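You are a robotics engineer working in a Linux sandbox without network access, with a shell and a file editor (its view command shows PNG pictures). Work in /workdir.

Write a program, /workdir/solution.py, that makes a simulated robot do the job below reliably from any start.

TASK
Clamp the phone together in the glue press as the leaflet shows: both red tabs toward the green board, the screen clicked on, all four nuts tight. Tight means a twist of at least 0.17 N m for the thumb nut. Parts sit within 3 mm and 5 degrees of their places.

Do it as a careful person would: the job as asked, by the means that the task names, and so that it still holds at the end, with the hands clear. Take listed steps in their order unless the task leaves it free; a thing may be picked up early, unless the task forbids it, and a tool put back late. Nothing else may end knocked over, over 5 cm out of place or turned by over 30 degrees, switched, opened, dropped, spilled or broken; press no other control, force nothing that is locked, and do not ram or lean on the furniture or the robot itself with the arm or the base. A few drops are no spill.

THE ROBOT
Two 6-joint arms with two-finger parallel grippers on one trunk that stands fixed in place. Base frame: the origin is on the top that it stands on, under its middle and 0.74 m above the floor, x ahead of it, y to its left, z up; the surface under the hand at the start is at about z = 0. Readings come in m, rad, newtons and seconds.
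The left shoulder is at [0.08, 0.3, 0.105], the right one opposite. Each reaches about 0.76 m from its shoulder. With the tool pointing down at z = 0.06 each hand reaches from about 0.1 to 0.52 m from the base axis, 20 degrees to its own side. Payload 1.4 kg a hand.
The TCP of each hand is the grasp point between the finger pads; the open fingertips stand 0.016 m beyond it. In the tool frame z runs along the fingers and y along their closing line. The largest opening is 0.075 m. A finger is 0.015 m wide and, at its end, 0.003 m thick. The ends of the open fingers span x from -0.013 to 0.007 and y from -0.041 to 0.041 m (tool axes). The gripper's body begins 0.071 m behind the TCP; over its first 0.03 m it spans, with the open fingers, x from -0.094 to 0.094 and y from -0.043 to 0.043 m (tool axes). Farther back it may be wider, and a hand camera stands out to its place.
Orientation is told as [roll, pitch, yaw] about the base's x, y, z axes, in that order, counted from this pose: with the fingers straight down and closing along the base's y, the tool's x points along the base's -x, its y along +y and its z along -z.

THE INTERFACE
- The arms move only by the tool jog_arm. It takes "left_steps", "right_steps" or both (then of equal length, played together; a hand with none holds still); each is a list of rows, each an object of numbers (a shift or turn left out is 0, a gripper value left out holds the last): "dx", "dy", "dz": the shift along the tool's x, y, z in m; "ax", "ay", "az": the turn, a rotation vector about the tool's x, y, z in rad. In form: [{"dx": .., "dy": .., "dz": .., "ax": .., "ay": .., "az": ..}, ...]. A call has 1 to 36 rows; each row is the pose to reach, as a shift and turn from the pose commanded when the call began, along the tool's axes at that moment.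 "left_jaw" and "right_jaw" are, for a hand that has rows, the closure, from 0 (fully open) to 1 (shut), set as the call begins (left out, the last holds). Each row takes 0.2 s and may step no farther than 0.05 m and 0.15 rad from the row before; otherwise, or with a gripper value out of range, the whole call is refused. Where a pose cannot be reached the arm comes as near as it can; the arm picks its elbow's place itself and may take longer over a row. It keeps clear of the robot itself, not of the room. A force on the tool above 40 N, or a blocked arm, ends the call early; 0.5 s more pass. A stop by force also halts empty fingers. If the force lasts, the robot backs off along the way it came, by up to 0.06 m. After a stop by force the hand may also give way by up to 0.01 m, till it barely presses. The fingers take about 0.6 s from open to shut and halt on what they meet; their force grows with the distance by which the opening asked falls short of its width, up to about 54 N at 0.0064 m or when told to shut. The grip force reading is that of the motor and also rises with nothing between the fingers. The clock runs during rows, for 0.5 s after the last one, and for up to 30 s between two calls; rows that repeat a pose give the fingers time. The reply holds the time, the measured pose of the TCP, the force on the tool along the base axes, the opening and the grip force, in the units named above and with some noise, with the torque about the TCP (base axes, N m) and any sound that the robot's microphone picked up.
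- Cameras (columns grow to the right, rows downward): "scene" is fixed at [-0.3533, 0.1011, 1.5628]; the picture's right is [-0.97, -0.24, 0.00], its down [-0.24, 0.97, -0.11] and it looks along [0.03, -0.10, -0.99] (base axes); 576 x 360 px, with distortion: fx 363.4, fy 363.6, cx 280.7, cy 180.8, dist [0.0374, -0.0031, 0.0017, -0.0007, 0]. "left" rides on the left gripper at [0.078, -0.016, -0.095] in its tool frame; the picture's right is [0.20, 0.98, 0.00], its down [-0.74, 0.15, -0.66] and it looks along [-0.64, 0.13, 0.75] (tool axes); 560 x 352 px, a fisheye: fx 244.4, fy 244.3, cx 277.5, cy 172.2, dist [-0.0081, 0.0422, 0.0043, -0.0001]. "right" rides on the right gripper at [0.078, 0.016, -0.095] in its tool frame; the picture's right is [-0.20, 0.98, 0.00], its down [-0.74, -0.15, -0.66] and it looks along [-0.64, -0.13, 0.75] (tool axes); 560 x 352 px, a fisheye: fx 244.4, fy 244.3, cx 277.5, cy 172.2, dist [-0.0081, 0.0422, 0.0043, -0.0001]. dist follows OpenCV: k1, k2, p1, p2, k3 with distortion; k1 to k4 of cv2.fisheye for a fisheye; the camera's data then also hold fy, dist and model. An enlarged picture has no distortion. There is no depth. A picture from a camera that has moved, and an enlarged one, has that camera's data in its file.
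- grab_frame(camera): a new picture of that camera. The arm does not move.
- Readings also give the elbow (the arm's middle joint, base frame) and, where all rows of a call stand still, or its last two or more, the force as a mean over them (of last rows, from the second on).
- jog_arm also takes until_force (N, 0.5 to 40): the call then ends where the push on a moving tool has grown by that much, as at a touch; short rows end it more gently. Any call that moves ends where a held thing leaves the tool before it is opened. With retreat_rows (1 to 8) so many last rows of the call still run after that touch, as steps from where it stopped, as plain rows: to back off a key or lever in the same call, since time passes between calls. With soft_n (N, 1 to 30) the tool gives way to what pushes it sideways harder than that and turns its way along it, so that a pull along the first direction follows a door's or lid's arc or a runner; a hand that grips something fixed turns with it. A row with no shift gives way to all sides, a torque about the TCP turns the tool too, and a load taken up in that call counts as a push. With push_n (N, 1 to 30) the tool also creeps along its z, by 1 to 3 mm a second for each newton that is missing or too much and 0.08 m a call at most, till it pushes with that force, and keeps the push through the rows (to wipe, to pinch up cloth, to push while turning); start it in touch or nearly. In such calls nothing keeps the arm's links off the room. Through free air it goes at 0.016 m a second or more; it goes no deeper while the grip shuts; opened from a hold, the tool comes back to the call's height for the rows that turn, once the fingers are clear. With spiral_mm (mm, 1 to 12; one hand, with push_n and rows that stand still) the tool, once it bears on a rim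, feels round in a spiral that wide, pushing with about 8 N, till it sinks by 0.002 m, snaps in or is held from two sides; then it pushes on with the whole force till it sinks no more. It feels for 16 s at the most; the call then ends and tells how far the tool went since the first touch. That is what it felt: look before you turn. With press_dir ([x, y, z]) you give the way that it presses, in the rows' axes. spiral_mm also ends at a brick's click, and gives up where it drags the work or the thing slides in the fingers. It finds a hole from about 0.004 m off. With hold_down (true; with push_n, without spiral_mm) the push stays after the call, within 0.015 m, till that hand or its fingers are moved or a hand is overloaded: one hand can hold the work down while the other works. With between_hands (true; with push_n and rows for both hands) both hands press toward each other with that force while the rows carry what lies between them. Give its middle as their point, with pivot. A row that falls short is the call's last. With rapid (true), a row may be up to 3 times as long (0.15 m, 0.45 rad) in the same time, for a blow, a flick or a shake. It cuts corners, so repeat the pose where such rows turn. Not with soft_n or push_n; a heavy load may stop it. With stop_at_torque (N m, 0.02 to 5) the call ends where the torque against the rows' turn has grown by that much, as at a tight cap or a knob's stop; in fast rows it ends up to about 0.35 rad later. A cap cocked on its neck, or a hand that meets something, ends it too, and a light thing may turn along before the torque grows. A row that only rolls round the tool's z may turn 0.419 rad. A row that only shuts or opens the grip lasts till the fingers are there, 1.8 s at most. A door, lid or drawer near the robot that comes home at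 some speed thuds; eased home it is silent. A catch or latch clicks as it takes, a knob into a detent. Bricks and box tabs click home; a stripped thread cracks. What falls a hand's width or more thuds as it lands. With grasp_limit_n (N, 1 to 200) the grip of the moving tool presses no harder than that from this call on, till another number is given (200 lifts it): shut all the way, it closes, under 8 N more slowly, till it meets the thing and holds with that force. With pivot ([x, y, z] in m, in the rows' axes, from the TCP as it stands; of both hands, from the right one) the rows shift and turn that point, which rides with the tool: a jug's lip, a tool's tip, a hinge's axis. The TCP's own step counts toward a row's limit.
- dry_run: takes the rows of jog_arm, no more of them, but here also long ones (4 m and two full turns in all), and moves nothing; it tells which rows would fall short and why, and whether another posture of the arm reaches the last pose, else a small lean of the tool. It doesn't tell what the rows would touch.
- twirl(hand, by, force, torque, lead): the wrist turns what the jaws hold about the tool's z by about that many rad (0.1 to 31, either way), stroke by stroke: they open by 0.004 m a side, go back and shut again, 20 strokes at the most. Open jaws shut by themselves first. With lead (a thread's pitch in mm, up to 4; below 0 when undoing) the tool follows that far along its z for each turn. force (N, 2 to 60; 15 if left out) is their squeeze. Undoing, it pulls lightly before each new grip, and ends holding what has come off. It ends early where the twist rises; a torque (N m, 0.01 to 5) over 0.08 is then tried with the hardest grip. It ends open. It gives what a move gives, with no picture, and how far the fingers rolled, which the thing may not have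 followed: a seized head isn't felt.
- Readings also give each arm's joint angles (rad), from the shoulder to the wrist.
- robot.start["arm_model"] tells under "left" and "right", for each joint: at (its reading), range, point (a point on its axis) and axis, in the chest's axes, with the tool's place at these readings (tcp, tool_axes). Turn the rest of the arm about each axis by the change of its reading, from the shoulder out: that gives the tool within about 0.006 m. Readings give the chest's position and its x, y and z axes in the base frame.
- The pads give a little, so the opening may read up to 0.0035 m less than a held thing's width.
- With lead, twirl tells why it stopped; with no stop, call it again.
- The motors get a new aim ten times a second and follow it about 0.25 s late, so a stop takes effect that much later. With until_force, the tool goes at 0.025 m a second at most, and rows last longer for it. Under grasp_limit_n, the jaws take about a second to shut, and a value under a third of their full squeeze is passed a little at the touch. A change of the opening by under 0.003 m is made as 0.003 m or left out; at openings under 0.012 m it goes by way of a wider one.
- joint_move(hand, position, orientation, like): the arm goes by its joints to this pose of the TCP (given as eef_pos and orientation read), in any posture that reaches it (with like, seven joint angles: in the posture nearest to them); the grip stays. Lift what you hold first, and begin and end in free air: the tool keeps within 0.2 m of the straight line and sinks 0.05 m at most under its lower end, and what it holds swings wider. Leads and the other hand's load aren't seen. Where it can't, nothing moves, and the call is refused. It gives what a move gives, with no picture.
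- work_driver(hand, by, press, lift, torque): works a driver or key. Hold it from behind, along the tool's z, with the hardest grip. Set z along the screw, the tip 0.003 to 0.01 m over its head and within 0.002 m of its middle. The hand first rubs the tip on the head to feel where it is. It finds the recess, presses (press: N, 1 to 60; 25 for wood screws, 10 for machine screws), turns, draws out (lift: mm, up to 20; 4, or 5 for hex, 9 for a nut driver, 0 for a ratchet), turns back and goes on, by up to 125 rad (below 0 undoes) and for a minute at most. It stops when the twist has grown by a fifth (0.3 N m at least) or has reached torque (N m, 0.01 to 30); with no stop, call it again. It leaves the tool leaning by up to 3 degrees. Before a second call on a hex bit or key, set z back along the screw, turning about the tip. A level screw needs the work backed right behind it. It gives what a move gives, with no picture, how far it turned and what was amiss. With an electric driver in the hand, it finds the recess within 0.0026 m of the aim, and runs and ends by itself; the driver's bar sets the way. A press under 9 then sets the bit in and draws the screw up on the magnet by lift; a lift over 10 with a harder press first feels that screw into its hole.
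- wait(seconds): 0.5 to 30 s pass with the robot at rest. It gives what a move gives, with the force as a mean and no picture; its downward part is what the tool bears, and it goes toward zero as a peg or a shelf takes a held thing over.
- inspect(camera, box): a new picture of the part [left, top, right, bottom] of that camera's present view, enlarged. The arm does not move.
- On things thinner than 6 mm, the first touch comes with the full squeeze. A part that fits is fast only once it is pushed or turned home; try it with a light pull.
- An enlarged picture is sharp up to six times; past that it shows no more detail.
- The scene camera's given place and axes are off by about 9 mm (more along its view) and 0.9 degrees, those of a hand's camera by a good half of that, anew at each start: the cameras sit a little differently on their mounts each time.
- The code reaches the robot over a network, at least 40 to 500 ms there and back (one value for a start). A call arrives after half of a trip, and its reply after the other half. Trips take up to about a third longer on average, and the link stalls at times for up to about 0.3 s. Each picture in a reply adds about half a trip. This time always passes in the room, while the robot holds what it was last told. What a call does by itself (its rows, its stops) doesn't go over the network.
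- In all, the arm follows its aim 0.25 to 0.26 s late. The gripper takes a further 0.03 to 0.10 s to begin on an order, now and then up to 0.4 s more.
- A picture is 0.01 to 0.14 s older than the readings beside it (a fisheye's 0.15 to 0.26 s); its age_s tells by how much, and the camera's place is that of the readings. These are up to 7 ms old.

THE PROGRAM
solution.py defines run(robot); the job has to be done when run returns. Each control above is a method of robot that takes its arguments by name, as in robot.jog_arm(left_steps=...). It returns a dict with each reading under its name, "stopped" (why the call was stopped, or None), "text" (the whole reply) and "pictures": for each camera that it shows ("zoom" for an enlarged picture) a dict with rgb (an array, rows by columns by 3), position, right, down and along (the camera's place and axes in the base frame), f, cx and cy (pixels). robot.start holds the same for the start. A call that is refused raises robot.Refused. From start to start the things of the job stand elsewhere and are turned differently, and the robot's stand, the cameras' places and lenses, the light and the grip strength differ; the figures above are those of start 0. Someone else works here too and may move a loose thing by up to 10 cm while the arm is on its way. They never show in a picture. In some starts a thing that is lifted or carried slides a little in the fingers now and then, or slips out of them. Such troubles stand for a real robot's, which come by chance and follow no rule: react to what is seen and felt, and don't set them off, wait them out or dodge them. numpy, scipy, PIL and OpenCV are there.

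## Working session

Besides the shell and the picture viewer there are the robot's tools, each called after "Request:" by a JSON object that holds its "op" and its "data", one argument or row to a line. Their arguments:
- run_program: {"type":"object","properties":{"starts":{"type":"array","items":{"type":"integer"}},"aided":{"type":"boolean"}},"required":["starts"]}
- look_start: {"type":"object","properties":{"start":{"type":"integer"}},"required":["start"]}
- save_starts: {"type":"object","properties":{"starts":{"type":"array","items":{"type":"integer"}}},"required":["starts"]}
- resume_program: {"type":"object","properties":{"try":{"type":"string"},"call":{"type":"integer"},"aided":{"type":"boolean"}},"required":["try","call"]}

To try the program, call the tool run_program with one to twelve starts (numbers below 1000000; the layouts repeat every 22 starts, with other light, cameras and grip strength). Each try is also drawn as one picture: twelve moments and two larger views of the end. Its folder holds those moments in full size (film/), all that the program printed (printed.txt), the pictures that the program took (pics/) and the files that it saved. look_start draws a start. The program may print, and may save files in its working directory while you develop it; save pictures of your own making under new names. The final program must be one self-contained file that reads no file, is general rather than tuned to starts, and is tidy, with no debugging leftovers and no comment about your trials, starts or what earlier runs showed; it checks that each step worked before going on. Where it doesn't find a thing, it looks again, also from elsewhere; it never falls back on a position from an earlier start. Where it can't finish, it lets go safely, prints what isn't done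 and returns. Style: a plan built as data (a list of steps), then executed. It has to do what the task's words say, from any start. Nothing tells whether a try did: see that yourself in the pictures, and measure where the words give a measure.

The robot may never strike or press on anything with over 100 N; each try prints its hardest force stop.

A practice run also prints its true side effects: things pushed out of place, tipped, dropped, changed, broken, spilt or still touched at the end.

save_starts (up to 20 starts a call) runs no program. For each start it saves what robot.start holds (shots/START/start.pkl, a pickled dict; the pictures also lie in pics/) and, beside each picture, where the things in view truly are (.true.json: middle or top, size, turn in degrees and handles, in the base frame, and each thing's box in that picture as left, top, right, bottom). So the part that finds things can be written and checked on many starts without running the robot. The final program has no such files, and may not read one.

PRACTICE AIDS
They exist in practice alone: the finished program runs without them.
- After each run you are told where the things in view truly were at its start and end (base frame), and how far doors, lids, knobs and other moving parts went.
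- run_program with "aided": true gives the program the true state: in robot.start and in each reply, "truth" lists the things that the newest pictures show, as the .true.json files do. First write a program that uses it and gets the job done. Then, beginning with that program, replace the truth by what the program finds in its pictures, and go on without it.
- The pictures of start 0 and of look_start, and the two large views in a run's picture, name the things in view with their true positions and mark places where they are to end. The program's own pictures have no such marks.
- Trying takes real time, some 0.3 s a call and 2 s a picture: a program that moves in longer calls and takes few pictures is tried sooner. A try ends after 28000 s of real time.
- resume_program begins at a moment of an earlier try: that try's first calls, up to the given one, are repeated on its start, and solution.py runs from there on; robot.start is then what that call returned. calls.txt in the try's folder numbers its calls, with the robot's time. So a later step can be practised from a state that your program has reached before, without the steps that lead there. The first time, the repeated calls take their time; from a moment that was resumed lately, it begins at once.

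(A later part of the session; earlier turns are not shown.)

```bash
cd /workdir; ls; ls tmp | head -150; wc -l tmp/final_v2.py tmp/final_v3.py solution.py; diff tmp/final_v2.py tmp/final_v3.py
```

```text
dev
pics
runs
shots
solution.py
start0
tmp
a.png
base1.py
base2.py
base_poses.pkl
base_poses2.pkl
bp.py
cal1.py
cal2.py
cal3.py
claims_024_start30.pkl
claims_024_start36.pkl
det0.py
dev_bak1
dev_bak2
dev_bak3
dev_bak4
dev_bak5
dev_bak6
dev_bak7
dev_bak8
dev_bak9
dump.py
e60.py
e61.py
e62.py
e63.py
e64.py
e65.py
e70.py
e71.py
e72.py
e73.py
e74.py
e75.py
e76.py
e_flip.py
e_flip2.py
e_flip3.py
e_flip4.py
e_flip5.py
e_flip6.py
ed1.py
ed2.py
ed3.py
ed4.py
ed5.py
ed6.py
ed7.py
errs.pkl
f.sh
final_v1.py
final_v2.py
final_v3.py
fing.py
fing2.py
fing3.py
fliptest.py
hard.pkl
m_left0.png
m_left1.png
m_right0.png
m_right1.png
m_scene0.png
m_scene1.png
mk2.py
mkck.py
mont.py
nutviews.py
o1.py
o1.txt
o2.py
o2.txt
p7_old.py
parts1.py
parts2.pkl
parts2.py
plot.py
probe_feat.pkl
probe_rows.pkl
reach.py
rec_020_start15.pkl
rec_020_start19.pkl
rec_020_start2.pkl
rec_020_start8.pkl
routes.pkl
short3.py
sol_before_wrap.py
st_022_start13.pkl
st_022_start15.pkl
st_022_start19.pkl
st_022_start3.pkl
st_022_start4.pkl
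st_022_start6.pkl
st_022_start7.pkl
st_022_start9.pkl
st_023_start0.pkl
st_023_start1.pkl
st_023_start10.pkl
st_023_start11.pkl
st_023_start12.pkl
st_023_start14.pkl
st_023_start16.pkl
st_023_start17.pkl
st_023_start19.pkl
st_023_start5.pkl
st_023_start6.pkl
st_023_start7.pkl
st_024_start17.pkl
st_024_start18.pkl
st_024_start23.pkl
st_024_start24.pkl
st_024_start26.pkl
st_024_start29.pkl
st_024_start30.pkl
st_024_start33.pkl
st_024_start34.pkl
st_024_start35.pkl
st_024_start36.pkl
st_024_start44.pkl
steps.py
sv12.pkl
sv9.pkl
t1.py
t10.pkl
t10.py
t100.py
t101.py
t11.py
t12.py
t13.py
t14.py
t15.py
t16.py
t17.py
t18.py
t19.py
t2.py
t20.py
t21.py
t22.py
t23.py
t24.py
t25.py
t26.py
t27.py
t28.py
t29.py
t3.py
t30.py
t31.py
  2450 tmp/final_v2.py
  2498 tmp/final_v3.py
  2636 solution.py
  7584 total
365a366,367
> UPTURNED_BATTERY = Kind("upturned battery", [prism(rectangle(65, 36), 0, 4.5, "slate")], ("slate",), (0, 0, 4.5), 2340,
>                         2, 36.1, 0.8, 25, upright=BATTERY)
396c398
< SHADES = {*HUES, "knurl", "black", "inside", "grey"}
---
> SHADES = {*HUES, "knurl", "black", "inside", "slate", "grey"}
465a468,469
>             elif colour == "slate":
>                 shade = ramp(value, 150, 120) * ramp(saturation * value / np.maximum(value, 65), 0.2, 0.14)
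779a784,785
>     if kind is UPTURNED_BATTERY:  # Much else is plain and dark, so it has to show clearly.
>         found = [fit for fit in found if fit and fit.support > 0.85 and fit.merit > 20]
1147a1154,1156
> # The places of the table that a search looks at.
> SPOTS = [np.array([x, y, 0]) for x in (0.03, 0.17, 0.31, 0.45) for y in np.linspace(-0.45, 0.45, 7)
>          if TRUNK.distance(np.array([[x, y, 0]]) + 0.01)[0] > 0.02]
1503c1512
<                 self.sought = [*STOCK, LYING_NUT]
---
>                 self.seek(LYING_NUT)
1505a1515,1517
>     def seek(self, kind):
>         self.sought = [*without([kind], self.sought), kind]
> 
1507a1520,1522
>         if kind is UPTURNED_BATTERY and any(thing.kind.model.distance(carry(inverse(thing.pose), point[None])) < 0.012
>                                             for thing in self.things if thing.trusted and thing.kind is not kind):
>             return True
1521,1522c1536
<         spots = [np.array([x, y, 0]) for x in (0.03, 0.17, 0.31, 0.45) for y in np.linspace(-0.45, 0.45, 7)]
<         spots = [origin * [1, 1, 0]] + [spot for spot in spots if TRUNK.distance(spot[None] + 0.01)[0] > 0.02]
---
>         spots = [origin * [1, 1, 0], *SPOTS]
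1535c1549,1552
<         """Looks for what has gone missing, and for a loose thing of this kind if none is known."""
---
>         """Looks for what has gone missing, and for a loose thing of this kind if none is known.
> 
>         If a quick search fails, it looks at each place in turn, and for the battery's back as well as its tab.
>         """
1540,1541c1557,1563
<         if not akin(self.loose(), kind):
<             raise Trouble(f"no {kind.name} is to be seen")
---
>         spots = sorted(SPOTS, key=lambda spot: norm(spot - self.press.pose[:3, 3]))
>         while not akin(self.loose(), kind):
>             if not spots:
>                 raise Trouble(f"no {kind.name} is to be seen")
>             if kind is BATTERY:
>                 self.seek(UPTURNED_BATTERY)
>             self.look_at(spots.pop(0) + (random.uniform(-0.03, 0.03), random.uniform(-0.03, 0.03), 0))
1609c1631,1633
< STEEPEST = 38
---
> # In degrees: how far the hand leans at most to take a thing, and how far a battery is turned so that it falls over.
> STEEPEST, OVERTURN = 38, 104
> END_HOLD = 26 * MM
1620a1645
>     slides += (END_HOLD, -END_HOLD) if kind is UPTURNED_BATTERY else ()
1631c1656,1657
<         if clearance(hand_model(round(span / MM) + 10), tool(roll), kind.model, np.eye(4)) > SNUG:
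---
>         if (abs(slide) < (kind.length + kind.width - span) / 2
>                 and clearance(hand_model(round(span / MM) + 10), tool(roll), kind.model, np.eye(4)) > SNUG):
1687a1714
>         reach = 0.16 if tool[2, 2] < -0.6 else 0.3
1689c1716
<                   if other is not thing and norm(other.pose[:3, 3] - tool[:3, 3]) < other.kind.model.radius + 0.16]
---
>                   if other is not thing and norm(other.pose[:3, 3] - tool[:3, 3]) < other.kind.model.radius + reach]
1747,1748c1774,1775
<     def tipping(self, thing):
<         """A Grasp that sets a tumbled nut down so steeply that it falls a quarter turn toward upright, or None.
---
>     def steep_takes(self, thing):
>         """Yields (cost, arm, hold, grip, Stance) for the ways to take a tumbled thing with the steepest lean.
1750c1777
<         The hand leans one way to take it, and as far the other way to let it go.
---
>         The battery is taken by one end, best with the camera on top, and only where the hand has plenty of room.
1752,1753c1779,1780
<         takes = []
<         for (cost, hold, grip), arm in itertools.product(holds(thing.kind), self.bench.arms):
---
>         overturn = thing.kind is UPTURNED_BATTERY
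>         for (_, hold, grip), arm in itertools.product(holds(thing.kind), self.bench.arms):
1755,1758c1782,1799
<             if abs(hold[2, 1]) < 0.01 and (-lean[0] if thing.kind.symmetry else norm(lean)) > 0.99:
<                 take = self.taking(arm, thing, thing.pose, hold)
<                 takes += [(self.handicap(arm, thing, hold), arm, hold, grip, take)] if take else []
<         for cost, arm, hold, grip, take in sorted(takes, key=lambda option: option[0] + option[-1].cost)[:6]:
---
>             steep = abs(hold[2, 1]) < 0.01 and (-lean[0] if thing.kind.symmetry else norm(lean)) > 0.99
>             if not steep or overturn and hold[0, 3] < END_HOLD:
>                 continue
>             for end in self.turns(thing.kind, np.eye(4)) if overturn else [np.eye(4)]:
>                 take = self.taking(arm, thing, thing.pose, end @ hold)
>                 cost = self.handicap(arm, thing, end @ hold) + 3 * (overturn and hold[2, 0] < 0)
>                 if take and (not overturn or cost + take.cost < 5.5):
>                     yield cost, arm, end @ hold, grip @ end, take
> 
>     def tipping(self, thing):
>         """A Grasp that sets a tumbled thing down so steeply that it falls onto another side, or None.
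> 
>         The hand leans one way to take it, and the other way to let it go. A nut falls a quarter turn
>         toward upright. The battery is stood on its end, and falls right over.
>         """
>         overturn = thing.kind is UPTURNED_BATTERY
>         takes = sorted(self.steep_takes(thing), key=lambda option: option[0] + option[-1].cost)
>         for cost, arm, hold, grip, take in takes[:6]:
1760c1801
<             tipped = frame(axes=rotation((0, -2 * np.radians(STEEPEST), 0))) @ facing
---
>             tipped = frame(axes=rotation((0, -np.radians(OVERTURN if overturn else 2 * STEEPEST), 0))) @ facing
1763c1804,1808
<             spots = (pose for spot in self.free_spots(thing, 0.04) for pose in self.turns(thing.kind, spot))
---
>             if overturn:  # It is to land on the spot, and the hand is to stay off the table.
>                 lowest = carry(tipped @ hold, hand_model(round(WIDEST / MM)).corners)[:, 2].min()
>                 tipped = flat(0.024, 0, max(0, 0.016 - lowest)) @ tipped
>             spots = (pose for spot in self.free_spots(thing, 0.025 if overturn else 0.04)
>                      for pose in self.turns(thing.kind, spot))
1945a1991
>         bench.things = without([thing for thing in bench.loose(kind) if not thing.trusted], bench.things)
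2142a2189,2202
>     def set_upright(self, kind):
>         """Tips the loose things of this kind that have tumbled, until they lie the right way up."""
>         bench = self.bench
>         for _ in range(5):
>             bench.find(kind)
>             tumbled = without(bench.loose(kind), akin(bench.loose(), kind))
>             if not tumbled:
>                 return
>             grasp = self.fetch(tumbled[0].kind, self.planner.tipping)
>             self.set_aside(grasp.arm, grasp.goal)
>             bench.miss(grasp.thing)
>             bench.sought = without([UPTURNED_BATTERY], bench.sought)
>         raise Trouble(f"the {kind.name} does not stay the right way up")
> 
2143a2204
>         self.set_upright(seat.kind)
2221,2233d2281
<     def right_nuts(self):
<         """Tips loose nuts that have tumbled, a quarter turn at a time, until they stand on their feet."""
<         bench = self.bench
<         for _ in range(5):
<             bench.find(NUT)
<             tumbled = bench.loose(LYING_NUT) + bench.loose(UPTURNED_NUT)
<             if not tumbled:
<                 return
<             grasp = self.fetch(tumbled[0].kind, self.planner.tipping)
<             self.set_aside(grasp.arm, grasp.goal)
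<             bench.miss(grasp.thing)
<         raise Trouble("a nut does not stay on its foot")
< 
2236c2284
<         self.right_nuts()
---
>         self.set_upright(NUT)
```

```bash
cd /workdir; cp tmp/final_v2.py solution.py; ls -ld --time-style=full-iso runs/* | awk '{print $7, $9}' | tail -48; sed -n 1660,1880p tmp/final_v3.py
```

```text
04:42:01.445903797 runs/028_start28
04:55:04.377868637 runs/029_start28
06:05:10.001679767 runs/030_start20
06:09:54.421666994 runs/030_start21
05:57:13.549701164 runs/030_start39
06:13:08.121658295 runs/030_start40
05:55:15.741706455 runs/030_start45
05:53:19.129711691 runs/030_start46
06:02:46.473686213 runs/030_start47
05:53:28.925711252 runs/030_start48
05:59:33.577694875 runs/030_start49
06:02:48.001686144 runs/030_start50
06:03:08.397685228 runs/030_start52
06:05:07.757679868 runs/030_start53
07:22:50.625470464 runs/031_start40
08:30:53.453287108 runs/032_start54
08:38:17.125267184 runs/032_start55
08:38:51.033265661 runs/032_start56
08:36:09.909272897 runs/032_start57
08:43:39.997252684 runs/032_start58
08:12:13.905337386 runs/032_start59
08:32:35.681282517 runs/032_start60
08:45:18.845248245 runs/032_start61
08:32:28.617282835 runs/032_start62
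08:39:25.673264105 runs/032_start63
08:44:10.729251304 runs/032_start66
08:36:53.633270933 runs/032_start95
08:58:29.513212737 runs/033_start59
09:29:54.361128090 runs/034_start25
09:29:40.449128715 runs/034_start27
09:26:35.805137007 runs/034_start36
09:31:05.721124885 runs/034_start41
09:32:10.529121975 runs/034_start59
09:31:45.377123105 runs/034_start73
09:56:18.357056955 runs/035_start25
09:53:12.965065280 runs/035_start36
09:56:43.977055804 runs/035_start40
09:58:20.977051448 runs/035_start57
09:52:54.245066121 runs/035_start62
10:02:01.677041537 runs/035_start66
10:21:07.792990066 runs/036_start40
10:22:36.352986089 runs/036_start47
10:18:03.544998340 runs/036_start57
10:22:56.512985183 runs/036_start73
10:41:17.236935751 runs/037_start27
11:23:05.928823088 runs/037_start40
10:45:43.712923784 runs/037_start41
10:41:37.616934836 runs/037_start62
    return sorted(found, key=lambda hold: hold[0])


class Stance:
    """How one arm comes down to a pose of its tool: at what cost, and which loose things hinder it."""

    def __init__(self, cost, hindrances, opening):
        self.cost, self.hindrances, self.opening = cost, hindrances, opening


class Grasp:
    """One way to take a thing and bring it to a goal."""

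    def __init__(self, arm, thing, hold, grip, goal, take, put, cost):
        self.arm, self.thing, self.hold, self.grip, self.goal = arm, thing, hold, grip, goal
        self.opening, self.hindrances = take.opening, take.hindrances + put.hindrances
        self.cost = cost + take.cost + put.cost


class Planner:
    """Finds grasps that are within reach and keep the hand clear of everything else."""

    def __init__(self, bench):
        self.bench, self.failures, self.barred, self.known, self.loyalty = bench, [], [], {}, 0.4

    def stance(self, arm, tool, thing, openings, rise=0.035):
        """The best Stance, from that far above, for this pose of the tool with one of these openings; or None."""
        key = arm, thing, (tool.round(4) + 0.0).tobytes(), rise, *openings
            self.known[key] = self.find_stance(arm, tool, thing, openings, rise)
        if self.known[key] and any(other is arm and norm(gap(tool, pose) * LEVER) < 2.5 * MM
                                   for other, pose in self.barred):
            return None

    def vetted(self, grasp):
        """Whether the robot allows both ends of the grasp. An end that it doesn't allow is barred from then on."""
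        for tool in (grasp.thing.pose @ grasp.hold, grasp.goal @ inverse(grasp.grip)):
            if not self.bench.allows(grasp.arm, tool):
                self.barred.append((grasp.arm, tool))
                return False
        return True

    def find_stance(self, arm, tool, thing, openings, rise):
        bench = self.bench
        joints = arm.solve(tool) if norm(tool[:2, 3] - arm.points[0, :2]) < 0.62 else None
        above = None if joints is None else arm.solve(raised(tool, rise), joints)
        if above is None:
            return None
        spare = min(arm.spare(joints), arm.spare(above))
        outer, inner = np.min([(bench.outer_room(arm, q), bench.inner_room(arm, q))
                               for q in (joints, above, bench.aloft(arm, above))], axis=0)
        if spare < 0.03 or outer < 5 * MM or inner < -0.015:
            return None
        reach = 0.16 if tool[2, 2] < -0.6 else 0.3
        others = [other for other in (bench.press, *bench.things)
                  if other is not thing and norm(other.pose[:3, 3] - tool[:3, 3]) < other.kind.model.radius + reach]
        options = []
        for order, opening in enumerate(openings):
            hand = hand_model(round(opening / MM))
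            gaps = [min(other.clearance(hand, raised(tool, lift)) for lift in (2.5 * MM, 0.012)) for other in others]
            close = [other for other, size in zip(others, gaps) if size < SNUG]
            if all(other in bench.loose() for other in close):
                cost = (0.4 * order + 10 * len(close) + 300 * max(0, NEAR - min(gaps, default=1))
                        + 4 * self.clutter(tool, opening) + 6 * self.overhangs(hand, tool) + 3 * bench.balked(arm, tool)
                        + 8 * max(0, 0.15 - spare) + 100 * max(0, 0.025 - min(outer, inner)))
                options.append(Stance(cost, close, opening))
        return min(options, key=lambda option: option.cost, default=None)

    def clutter(self, tool, opening):
        """The share of the ground under low fingertips that has not been seen bare."""
        if carry(tool, (0, 0, TIP * MM))[2] > 0.009:
            return 0.0
        tips = carry(tool, [(0, side * (opening / 2 + 2 * MM), TIP * MM) for side in (1, -1)])
        under = [norm(self.bench.cells[:, :2] - tip[:2]) < 6 * MM for tip in tips]
        return max(1 - self.bench.bare[cells].mean() if cells.any() else 0 for cells in under)

    def overhangs(self, hand, tool):
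        """Whether the body of a leaning hand comes low over ground that has not been seen bare."""
        points = carry(tool, hand.shell[hand.shell[:, 2] < -0.015])
        under = self.bench.cell_index.query(points[points[:, 2] < 0.023, :2])[1]
        return np.sum(~self.bench.bare[under]) > 0.05 * len(under)

    def taking(self, arm, thing, pose, hold):
        openings = [min(WIDEST, thing.kind.span(hold) + spare) for spare in (0.014, 0.007)]
        return self.stance(arm, pose @ hold, thing, openings)

    def putting(self, arm, thing, goal, grip):
        """The Stance at the goal. Over a stud the wrist is near its limit, so there it may lean on its way down."""
        rise = 0 if thing.kind is NUT and goal[2, 3] > 0.05 else 0.035
        return self.stance(arm, goal @ inverse(grip), thing, [thing.kind.span(grip) + RELEASE], rise)

    def handicap(self, arm, thing, hold):
        """What it costs to change arms, and to repeat a grasp that has failed."""
        repeats = sum(kind is thing.kind and hand is arm and norm(gap(thing.pose @ hold, tool) * LEVER) < 0.01
                      for kind, hand, tool in self.failures)
        return self.loyalty * arm.parked + 1.5 * repeats

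    def direct(self, thing, goals, suits=lambda arm, goal, grip: True):
        """The cheapest Grasp that brings the thing to one of the goals, or None."""
        best = None
        for (cost, hold, grip), arm in itertools.product(holds(thing.kind), self.bench.arms):
            cost += self.handicap(arm, thing, hold)
            if best and cost >= best.cost or not any(suits(arm, goal, grip) for goal in goals):
                continue
            take = self.taking(arm, thing, thing.pose, hold)
            for goal in goals if take and not (best and cost + take.cost >= best.cost) else ():
                put = suits(arm, goal, grip) and self.putting(arm, thing, goal, grip)
                if put and (best is None or cost + take.cost + put.cost < best.cost):
                    best = Grasp(arm, thing, hold, grip, goal, take, put, cost)
                if put and put.cost < 0.01:
                    break
        return best

    def steep_takes(self, thing):
        """Yields (cost, arm, hold, grip, Stance) for the ways to take a tumbled thing with the steepest lean.

        The battery is taken by one end, best with the camera on top, and only where the hand has plenty of room.
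        """
        overturn = thing.kind is UPTURNED_BATTERY
        for (_, hold, grip), arm in itertools.product(holds(thing.kind), self.bench.arms):
            lean = hold[:2, 2] / np.sin(np.radians(STEEPEST))
            steep = abs(hold[2, 1]) < 0.01 and (-lean[0] if thing.kind.symmetry else norm(lean)) > 0.99
            if not steep or overturn and hold[0, 3] < END_HOLD:
                continue
            for end in self.turns(thing.kind, np.eye(4)) if overturn else [np.eye(4)]:
                take = self.taking(arm, thing, thing.pose, end @ hold)
                cost = self.handicap(arm, thing, end @ hold) + 3 * (overturn and hold[2, 0] < 0)
                if take and (not overturn or cost + take.cost < 5.5):
                    yield cost, arm, end @ hold, grip @ end, take

    def tipping(self, thing):
        """A Grasp that sets a tumbled thing down so steeply that it falls onto another side, or None.

        The hand leans one way to take it, and the other way to let it go. A nut falls a quarter turn
        toward upright. The battery is stood on its end, and falls right over.
        """
        overturn = thing.kind is UPTURNED_BATTERY
        takes = sorted(self.steep_takes(thing), key=lambda option: option[0] + option[-1].cost)
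        for cost, arm, hold, grip, take in takes[:6]:
            facing = flat(yaw=-np.arctan2(-hold[1, 2], -hold[0, 2]))
            tipped = frame(axes=rotation((0, -np.radians(OVERTURN if overturn else 2 * STEEPEST), 0))) @ facing
            corners = carry(tipped, thing.kind.model.corners)
            tipped[:3, 3] = -np.r_[corners[:, :2].mean(0), corners[:, 2].min()]
            if overturn:  # It is to land on the spot, and the hand is to stay off the table.
                lowest = carry(tipped @ hold, hand_model(round(WIDEST / MM)).corners)[:, 2].min()
                tipped = flat(0.024, 0, max(0, 0.016 - lowest)) @ tipped
            spots = (pose for spot in self.free_spots(thing, 0.025 if overturn else 0.04)
                     for pose in self.turns(thing.kind, spot))
            for spot in itertools.islice(spots, 800):
                put = self.putting(arm, thing, spot @ tipped, grip)
                if put and put.cost < 1.5:
                    return Grasp(arm, thing, hold, grip, spot @ tipped, take, put, cost)
        return None

    def free_spots(self, thing, room=0.014):
        """Level poses for the thing on bare table, that far from all else, the nearest to the press first."""
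        bench, model = self.bench, thing.kind.model
        covered = bench.cells[~bench.bare]
        covered = covered[model.distance(carry(inverse(thing.pose), covered + (0, 0, thing.pose[2, 3] + MM))) > 0.004]
        middle = (bench.press.pose[:3, 3] + (0.26, 0, 0)) / 2
        for point in sorted(table_grid(0.03), key=lambda point: norm(point - middle)):
            nearby = covered[norm(covered - point) < model.radius + 0.015]
            for yaw in np.arange(8 if thing.kind.symmetry else 1) * np.pi / 4 if point[0] > 0.08 else ():
                pose = flat(*point, yaw)
                inside = model.distance(carry(inverse(pose), nearby + (0, 0, MM))) < 0.01 if len(nearby) else []
                if np.sum(inside) < 4 and all(clearance(model, pose, *other) > room for other in bench.scene(thing)):
                    yield pose

    def relay(self, thing, way=None):
        """A Grasp that sets the thing on a free spot; with way, on one from which way(thing) finds a further Grasp."""
        best, count = None, 0
        for spot in itertools.islice(self.free_spots(thing), 120):
            first = self.direct(thing, self.turns(thing.kind, spot))
            start, thing.pose = thing.pose, spot
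            second = first and way and way(thing)
            thing.pose = start
            if first and (second or not way):
                cost, count = first.cost + (second.cost if way else 0), count + 1
                if best is None or cost < best[0]:
                    best = cost, first
                if cost < 2 + 0.5 * count:
                    break

    def resting_place(self, arm):
        """A free spot on which the arm can set down what it holds."""
        self.known = {}
        for spot in itertools.islice(self.free_spots(arm.load), 200):
            for pose in self.turns(arm.load.kind, spot):
                put = self.putting(arm, arm.load, pose, arm.grip)
                if put and put.cost < 2:
                    return pose
        raise Trouble(f"there is no room to set the {arm.load.kind.name} down")

    @staticmethod
    def turns(kind, pose):
        """The poses in which the thing would sit the same."""
        count = kind.symmetry or 16
        return [pose @ flat(yaw=2 * np.pi * k / count) for k in range(count)]


# ---------------------------------------------------------------- taking and putting

SLACK = 2.2 * MM
PITCH, TURN_STEP, AROUND_NUT = 1.0 * MM, 0.135, 0.038
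# Heights of a nut's foot: where its thread begins, and just free of its bar.
NUT_START, NUT_FREE = 58.45 * MM, 52.85 * MM
# How far the nuts go down in one round of tightening, and how far off their heights may look in a picture.
NUT_ROUND, NUT_DOUBT = 0.17 * MM, 1.8 * MM
# The twist that the nuts are given, in N m. Each loses some of it as the others are turned.
TIGHT = 0.31


class Seat:
    """A part's place in the press (mm, degrees).

    It first meets its guides at gate above that place, and is let go at drop above it. A seat
    that is on another part follows that part. A shallow one has guides so low that the part is
    always felt in. Where the guides don't ensure a good fit, strict tells how far the part may
    lie aside, too high and turned before it is laid anew.
```

```bash
cd /workdir; ls runs/032_start54; md5sum solution.py tmp/final_v2.py runs/032_start*/solution.py 2>/dev/null; ls -l --time-style=full-iso tmp/final_v2.py; python -m py_compile solution.py && echo compiles; python tmp/undef.py solution.py; awk 'length>120' solution.py | wc -l; grep -n "^import\|^from" solution.py; echo "-- file access / aids / leftovers:"; grep -nE "open\(|pickle|np\.load|imread|imwrite|\.save\(|truth|aided|TODO|DEBUG|debug|trial|start [0-9]" solution.py; echo "-- prints:"; grep -n "print(" solution.py; echo "-- results:"; for d in runs/032_start*; do echo "$d: $(tail -n 2 $d/printed.txt | tr '\n' ' ')"; done
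```

```text
calls.txt
film
film.png
pics
printed.txt
solution.py
384348211b5a463687434711dcc0fe75  solution.py
384348211b5a463687434711dcc0fe75  tmp/final_v2.py
384348211b5a463687434711dcc0fe75  runs/032_start54/solution.py
384348211b5a463687434711dcc0fe75  runs/032_start55/solution.py
384348211b5a463687434711dcc0fe75  runs/032_start56/solution.py
384348211b5a463687434711dcc0fe75  runs/032_start57/solution.py
384348211b5a463687434711dcc0fe75  runs/032_start58/solution.py
384348211b5a463687434711dcc0fe75  runs/032_start59/solution.py
384348211b5a463687434711dcc0fe75  runs/032_start60/solution.py
384348211b5a463687434711dcc0fe75  runs/032_start61/solution.py
384348211b5a463687434711dcc0fe75  runs/032_start62/solution.py
384348211b5a463687434711dcc0fe75  runs/032_start63/solution.py
384348211b5a463687434711dcc0fe75  runs/032_start66/solution.py
384348211b5a463687434711dcc0fe75  runs/032_start95/solution.py
-rw-r--r-- 1 agent agent 124278 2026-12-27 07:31:33.516040890 +0000 tmp/final_v2.py
compiles
undefined set()
unused set()
unknown attrs set()
unread attrs set()
0
7:import contextlib
8:import functools
9:import itertools
10:import random
11:import re
13:import cv2
14:import numpy as np
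15:from scipy.spatial import ConvexHull, cKDTree
16:from scipy.spatial.transform import Rotation
-- file access / aids / leftovers:
1843:    def reopen(self):
2175:            under.reopen()
2176:            seat.reopen()
2293:            stud.reopen()
2374:                    seat.reopen()
-- prints:
1478:    def learn_print(self, view, thing, fit):
1993:            bench.learn_print(view, thing, fit)
2359:        print("The nuts took " + ", ".join(f"{stud.twist:.2f}" for stud in studs) + " N m.")
2435:            print(f"Trouble: {trouble}.")
2450:    print("Not done: " + "; ".join(step[0] for step in plan) + "." if plan else "The phone is clamped in the press.")
-- results:
runs/032_start54: The nuts took 0.34, 0.35, 0.38, 0.37 N m. The phone is clamped in the press. 
runs/032_start55: The nuts took 0.40, 0.35, 0.42, 0.38 N m. The phone is clamped in the press. 
runs/032_start56: The nuts took 0.33, 0.34, 0.35, 0.32 N m. The phone is clamped in the press. 
runs/032_start57: The nuts took 0.34, 0.35, 0.33, 0.35 N m. The phone is clamped in the press. 
runs/032_start58: The nuts took 0.37, 0.33, 0.35, 0.32 N m. The phone is clamped in the press. 
runs/032_start59: Trouble: no battery is to be seen. Not done: lay the battery in, its tab toward the board; lay the screen on, its tab toward the board; click the screen on; lay the pad on the screen; lay the pressure plate on the pad; put clamp bar 1 over its studs; put clamp bar 2 over its studs; screw nut 1 on; screw nut 2 on; screw nut 3 on; screw nut 4 on; tighten the nuts, crosswise; look the work over. 
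runs/032_start60: The nuts took 0.36, 0.34, 0.34, 0.34 N m. The phone is clamped in the press. 
runs/032_start61: The nuts took 0.35, 0.32, 0.34, 0.33 N m. The phone is clamped in the press. 
runs/032_start62: The nuts took 0.34, 0.33, 0.35, 0.33 N m. The phone is clamped in the press. 
runs/032_start63: The nuts took 0.37, 0.32, 0.37, 0.33 N m. The phone is clamped in the press. 
runs/032_start66: The nuts took 0.35, 0.32, 0.33, 0.34 N m. The phone is clamped in the press. 
runs/032_start95: The nuts took 0.39, 0.32, 0.32, 0.33 N m. The phone is clamped in the press. 
```

```bash
cd /workdir; sed -n 1,30p solution.py; echo ...; tail -n 85 solution.py
```

```text
"""Assemble the phone in the glue press, step by step as the leaflet shows.

Every part has a small solid model whose edges are fitted to the pictures. The press is the
reference: each picture of it also refines a model of the errors in that arm's readings.
Poses are 4 x 4 matrices in the robot's base frame; lengths are in m unless they are marked mm.
"""
import contextlib
import functools
import itertools
import random
import re

import cv2
import numpy as np
from scipy.spatial import ConvexHull, cKDTree
from scipy.spatial.transform import Rotation

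MM = 0.001
HANDS = ("left", "right")
DOWN = np.diag([-1.0, 1.0, -1.0])
# Weighs a step's turn like the shift that it causes a little way off.
LEVER = np.array([1, 1, 1, 0.05, 0.05, 0.05])


class Trouble(Exception):
    """Something did not work as planned."""


# ---------------------------------------------------------------- poses

...
        unseen = list(seats)
        for overview in self.overviews(self.nearer_arm(), self.bench.press.pose[:3, 3]):
            unseen = [seat for seat in unseen if not self.seated(seat, seat.thing, *overview, (3, 3.2, 4.5))]
            if not unseen:
                break
        else:
            for seat in unseen:
                if seat.kind is STOP:
                    seat.reopen()
            raise Trouble(f"the {unseen[0].kind.name} does not show in its place")
        if not self.clicked() or "crack" in self.bench.sounds:
            raise Trouble("something was heard to give way in the press")


def over_nut(point, yaw):
    """The pose of the upright tool that holds a nut whose foot is at the point."""
    return flat(*point, yaw) @ frame((0, 0, NUT.tips + TIP * MM), DOWN)


def squared(seen, planned):
    """The grip once the closing fingers have centred the thing and turned it to face them."""
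    step = gap(seen, planned)
    return nudged(planned, step * [1, 0, 1, 0, 1, 0])


def press_marks(place):
    """Points of the press around a place in it, that a picture of that place should take in."""
    points = np.array([(x, y, 0.02) for x in (-0.05, 0.05) for y in (-0.06, 0.06)])
    return points + [0.7, 0, 0] * place[:3, 3]


# ---------------------------------------------------------------- the plan

def make_plan():
    """The steps in the leaflet's order, each as (what it does, the Worker's method, its arguments)."""
    stops = [Seat(STOP, side * PIN_X, 0, 12, side * 90, 10.1) for side in (1, -1)]
    body = Seat(BODY, 0, 0, 20, 0, 18, 0.3)
    battery = Seat(BATTERY, -10.5, 0, 21.5, 0, 4, on=body, shallow=True, strict=(2.4, 1.3, 2.4))
    screen = Seat(SCREEN, 0, 0, 28, 0, 10, 0.3, on=body)
    pad = Seat(PAD, 0, 0, 28.5, 0, 9.5, 0.5, strict=(1.5, 3.2, 3))
    plate = Seat(PLATE, 0, 0, 36.5, 0, 1.5, 0.5, strict=(1.6, 3.2, 3))
    bars = [Seat(BAR, side * STUD_X, 0, 42.5, 90, 16.5, 3.5) for side in (1, -1)]
    studs = [Stud(x * STUD_X, y * STUD_Y) for x, y in ((1, 1), (-1, -1), (1, -1), (-1, 1))]
    return [
        ("find the press and the parts", Worker.get_ready),
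        *((f"put end stop {n} on its pins", Worker.fit_part, seat) for n, seat in enumerate(stops, 1)),
        ("lay the phone body between the stops", Worker.fit_part, body),
        ("lay the battery in, its tab toward the board", Worker.fit_part, battery),
        ("lay the screen on, its tab toward the board", Worker.fit_part, screen),
        ("click the screen on", Worker.click, screen, battery),
        ("lay the pad on the screen", Worker.fit_part, pad),
        ("lay the pressure plate on the pad", Worker.fit_part, plate),
        *((f"put clamp bar {n} over its studs", Worker.fit_part, seat) for n, seat in enumerate(bars, 1)),
        *((f"screw nut {n} on", Worker.run_down, stud) for n, stud in enumerate(studs, 1)),
        ("tighten the nuts, crosswise", Worker.tighten, studs),
        ("look the work over", Worker.inspect_work, [*stops, plate]),
    ]


def attempt(action, *arguments, tries=1, mend=None):
    """Runs the action until it works, and returns whether it has.

    Whatever goes wrong, be it a Trouble, a refused call or a failed fit, is followed by mend.
    """
    for _ in range(tries):
        try:
            action(*arguments)
            return True
        except Exception as trouble:
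            print(f"Trouble: {trouble}.")
            if mend:
                attempt(mend, tries=3)
    return False


def run(robot):
    worker, plan = Worker(robot), make_plan()
    while plan:
        _, method, *arguments = plan[0]
        if not attempt(method, worker, *arguments, tries=8, mend=worker.recover):
            break
        plan.pop(0)
    if worker.bench.press and not attempt(worker.withdraw, tries=2, mend=worker.recover):
        plan.append(("draw the hands back",))
    print("Not done: " + "; ".join(step[0] for step in plan) + "." if plan else "The phone is clamped in the press.")
```

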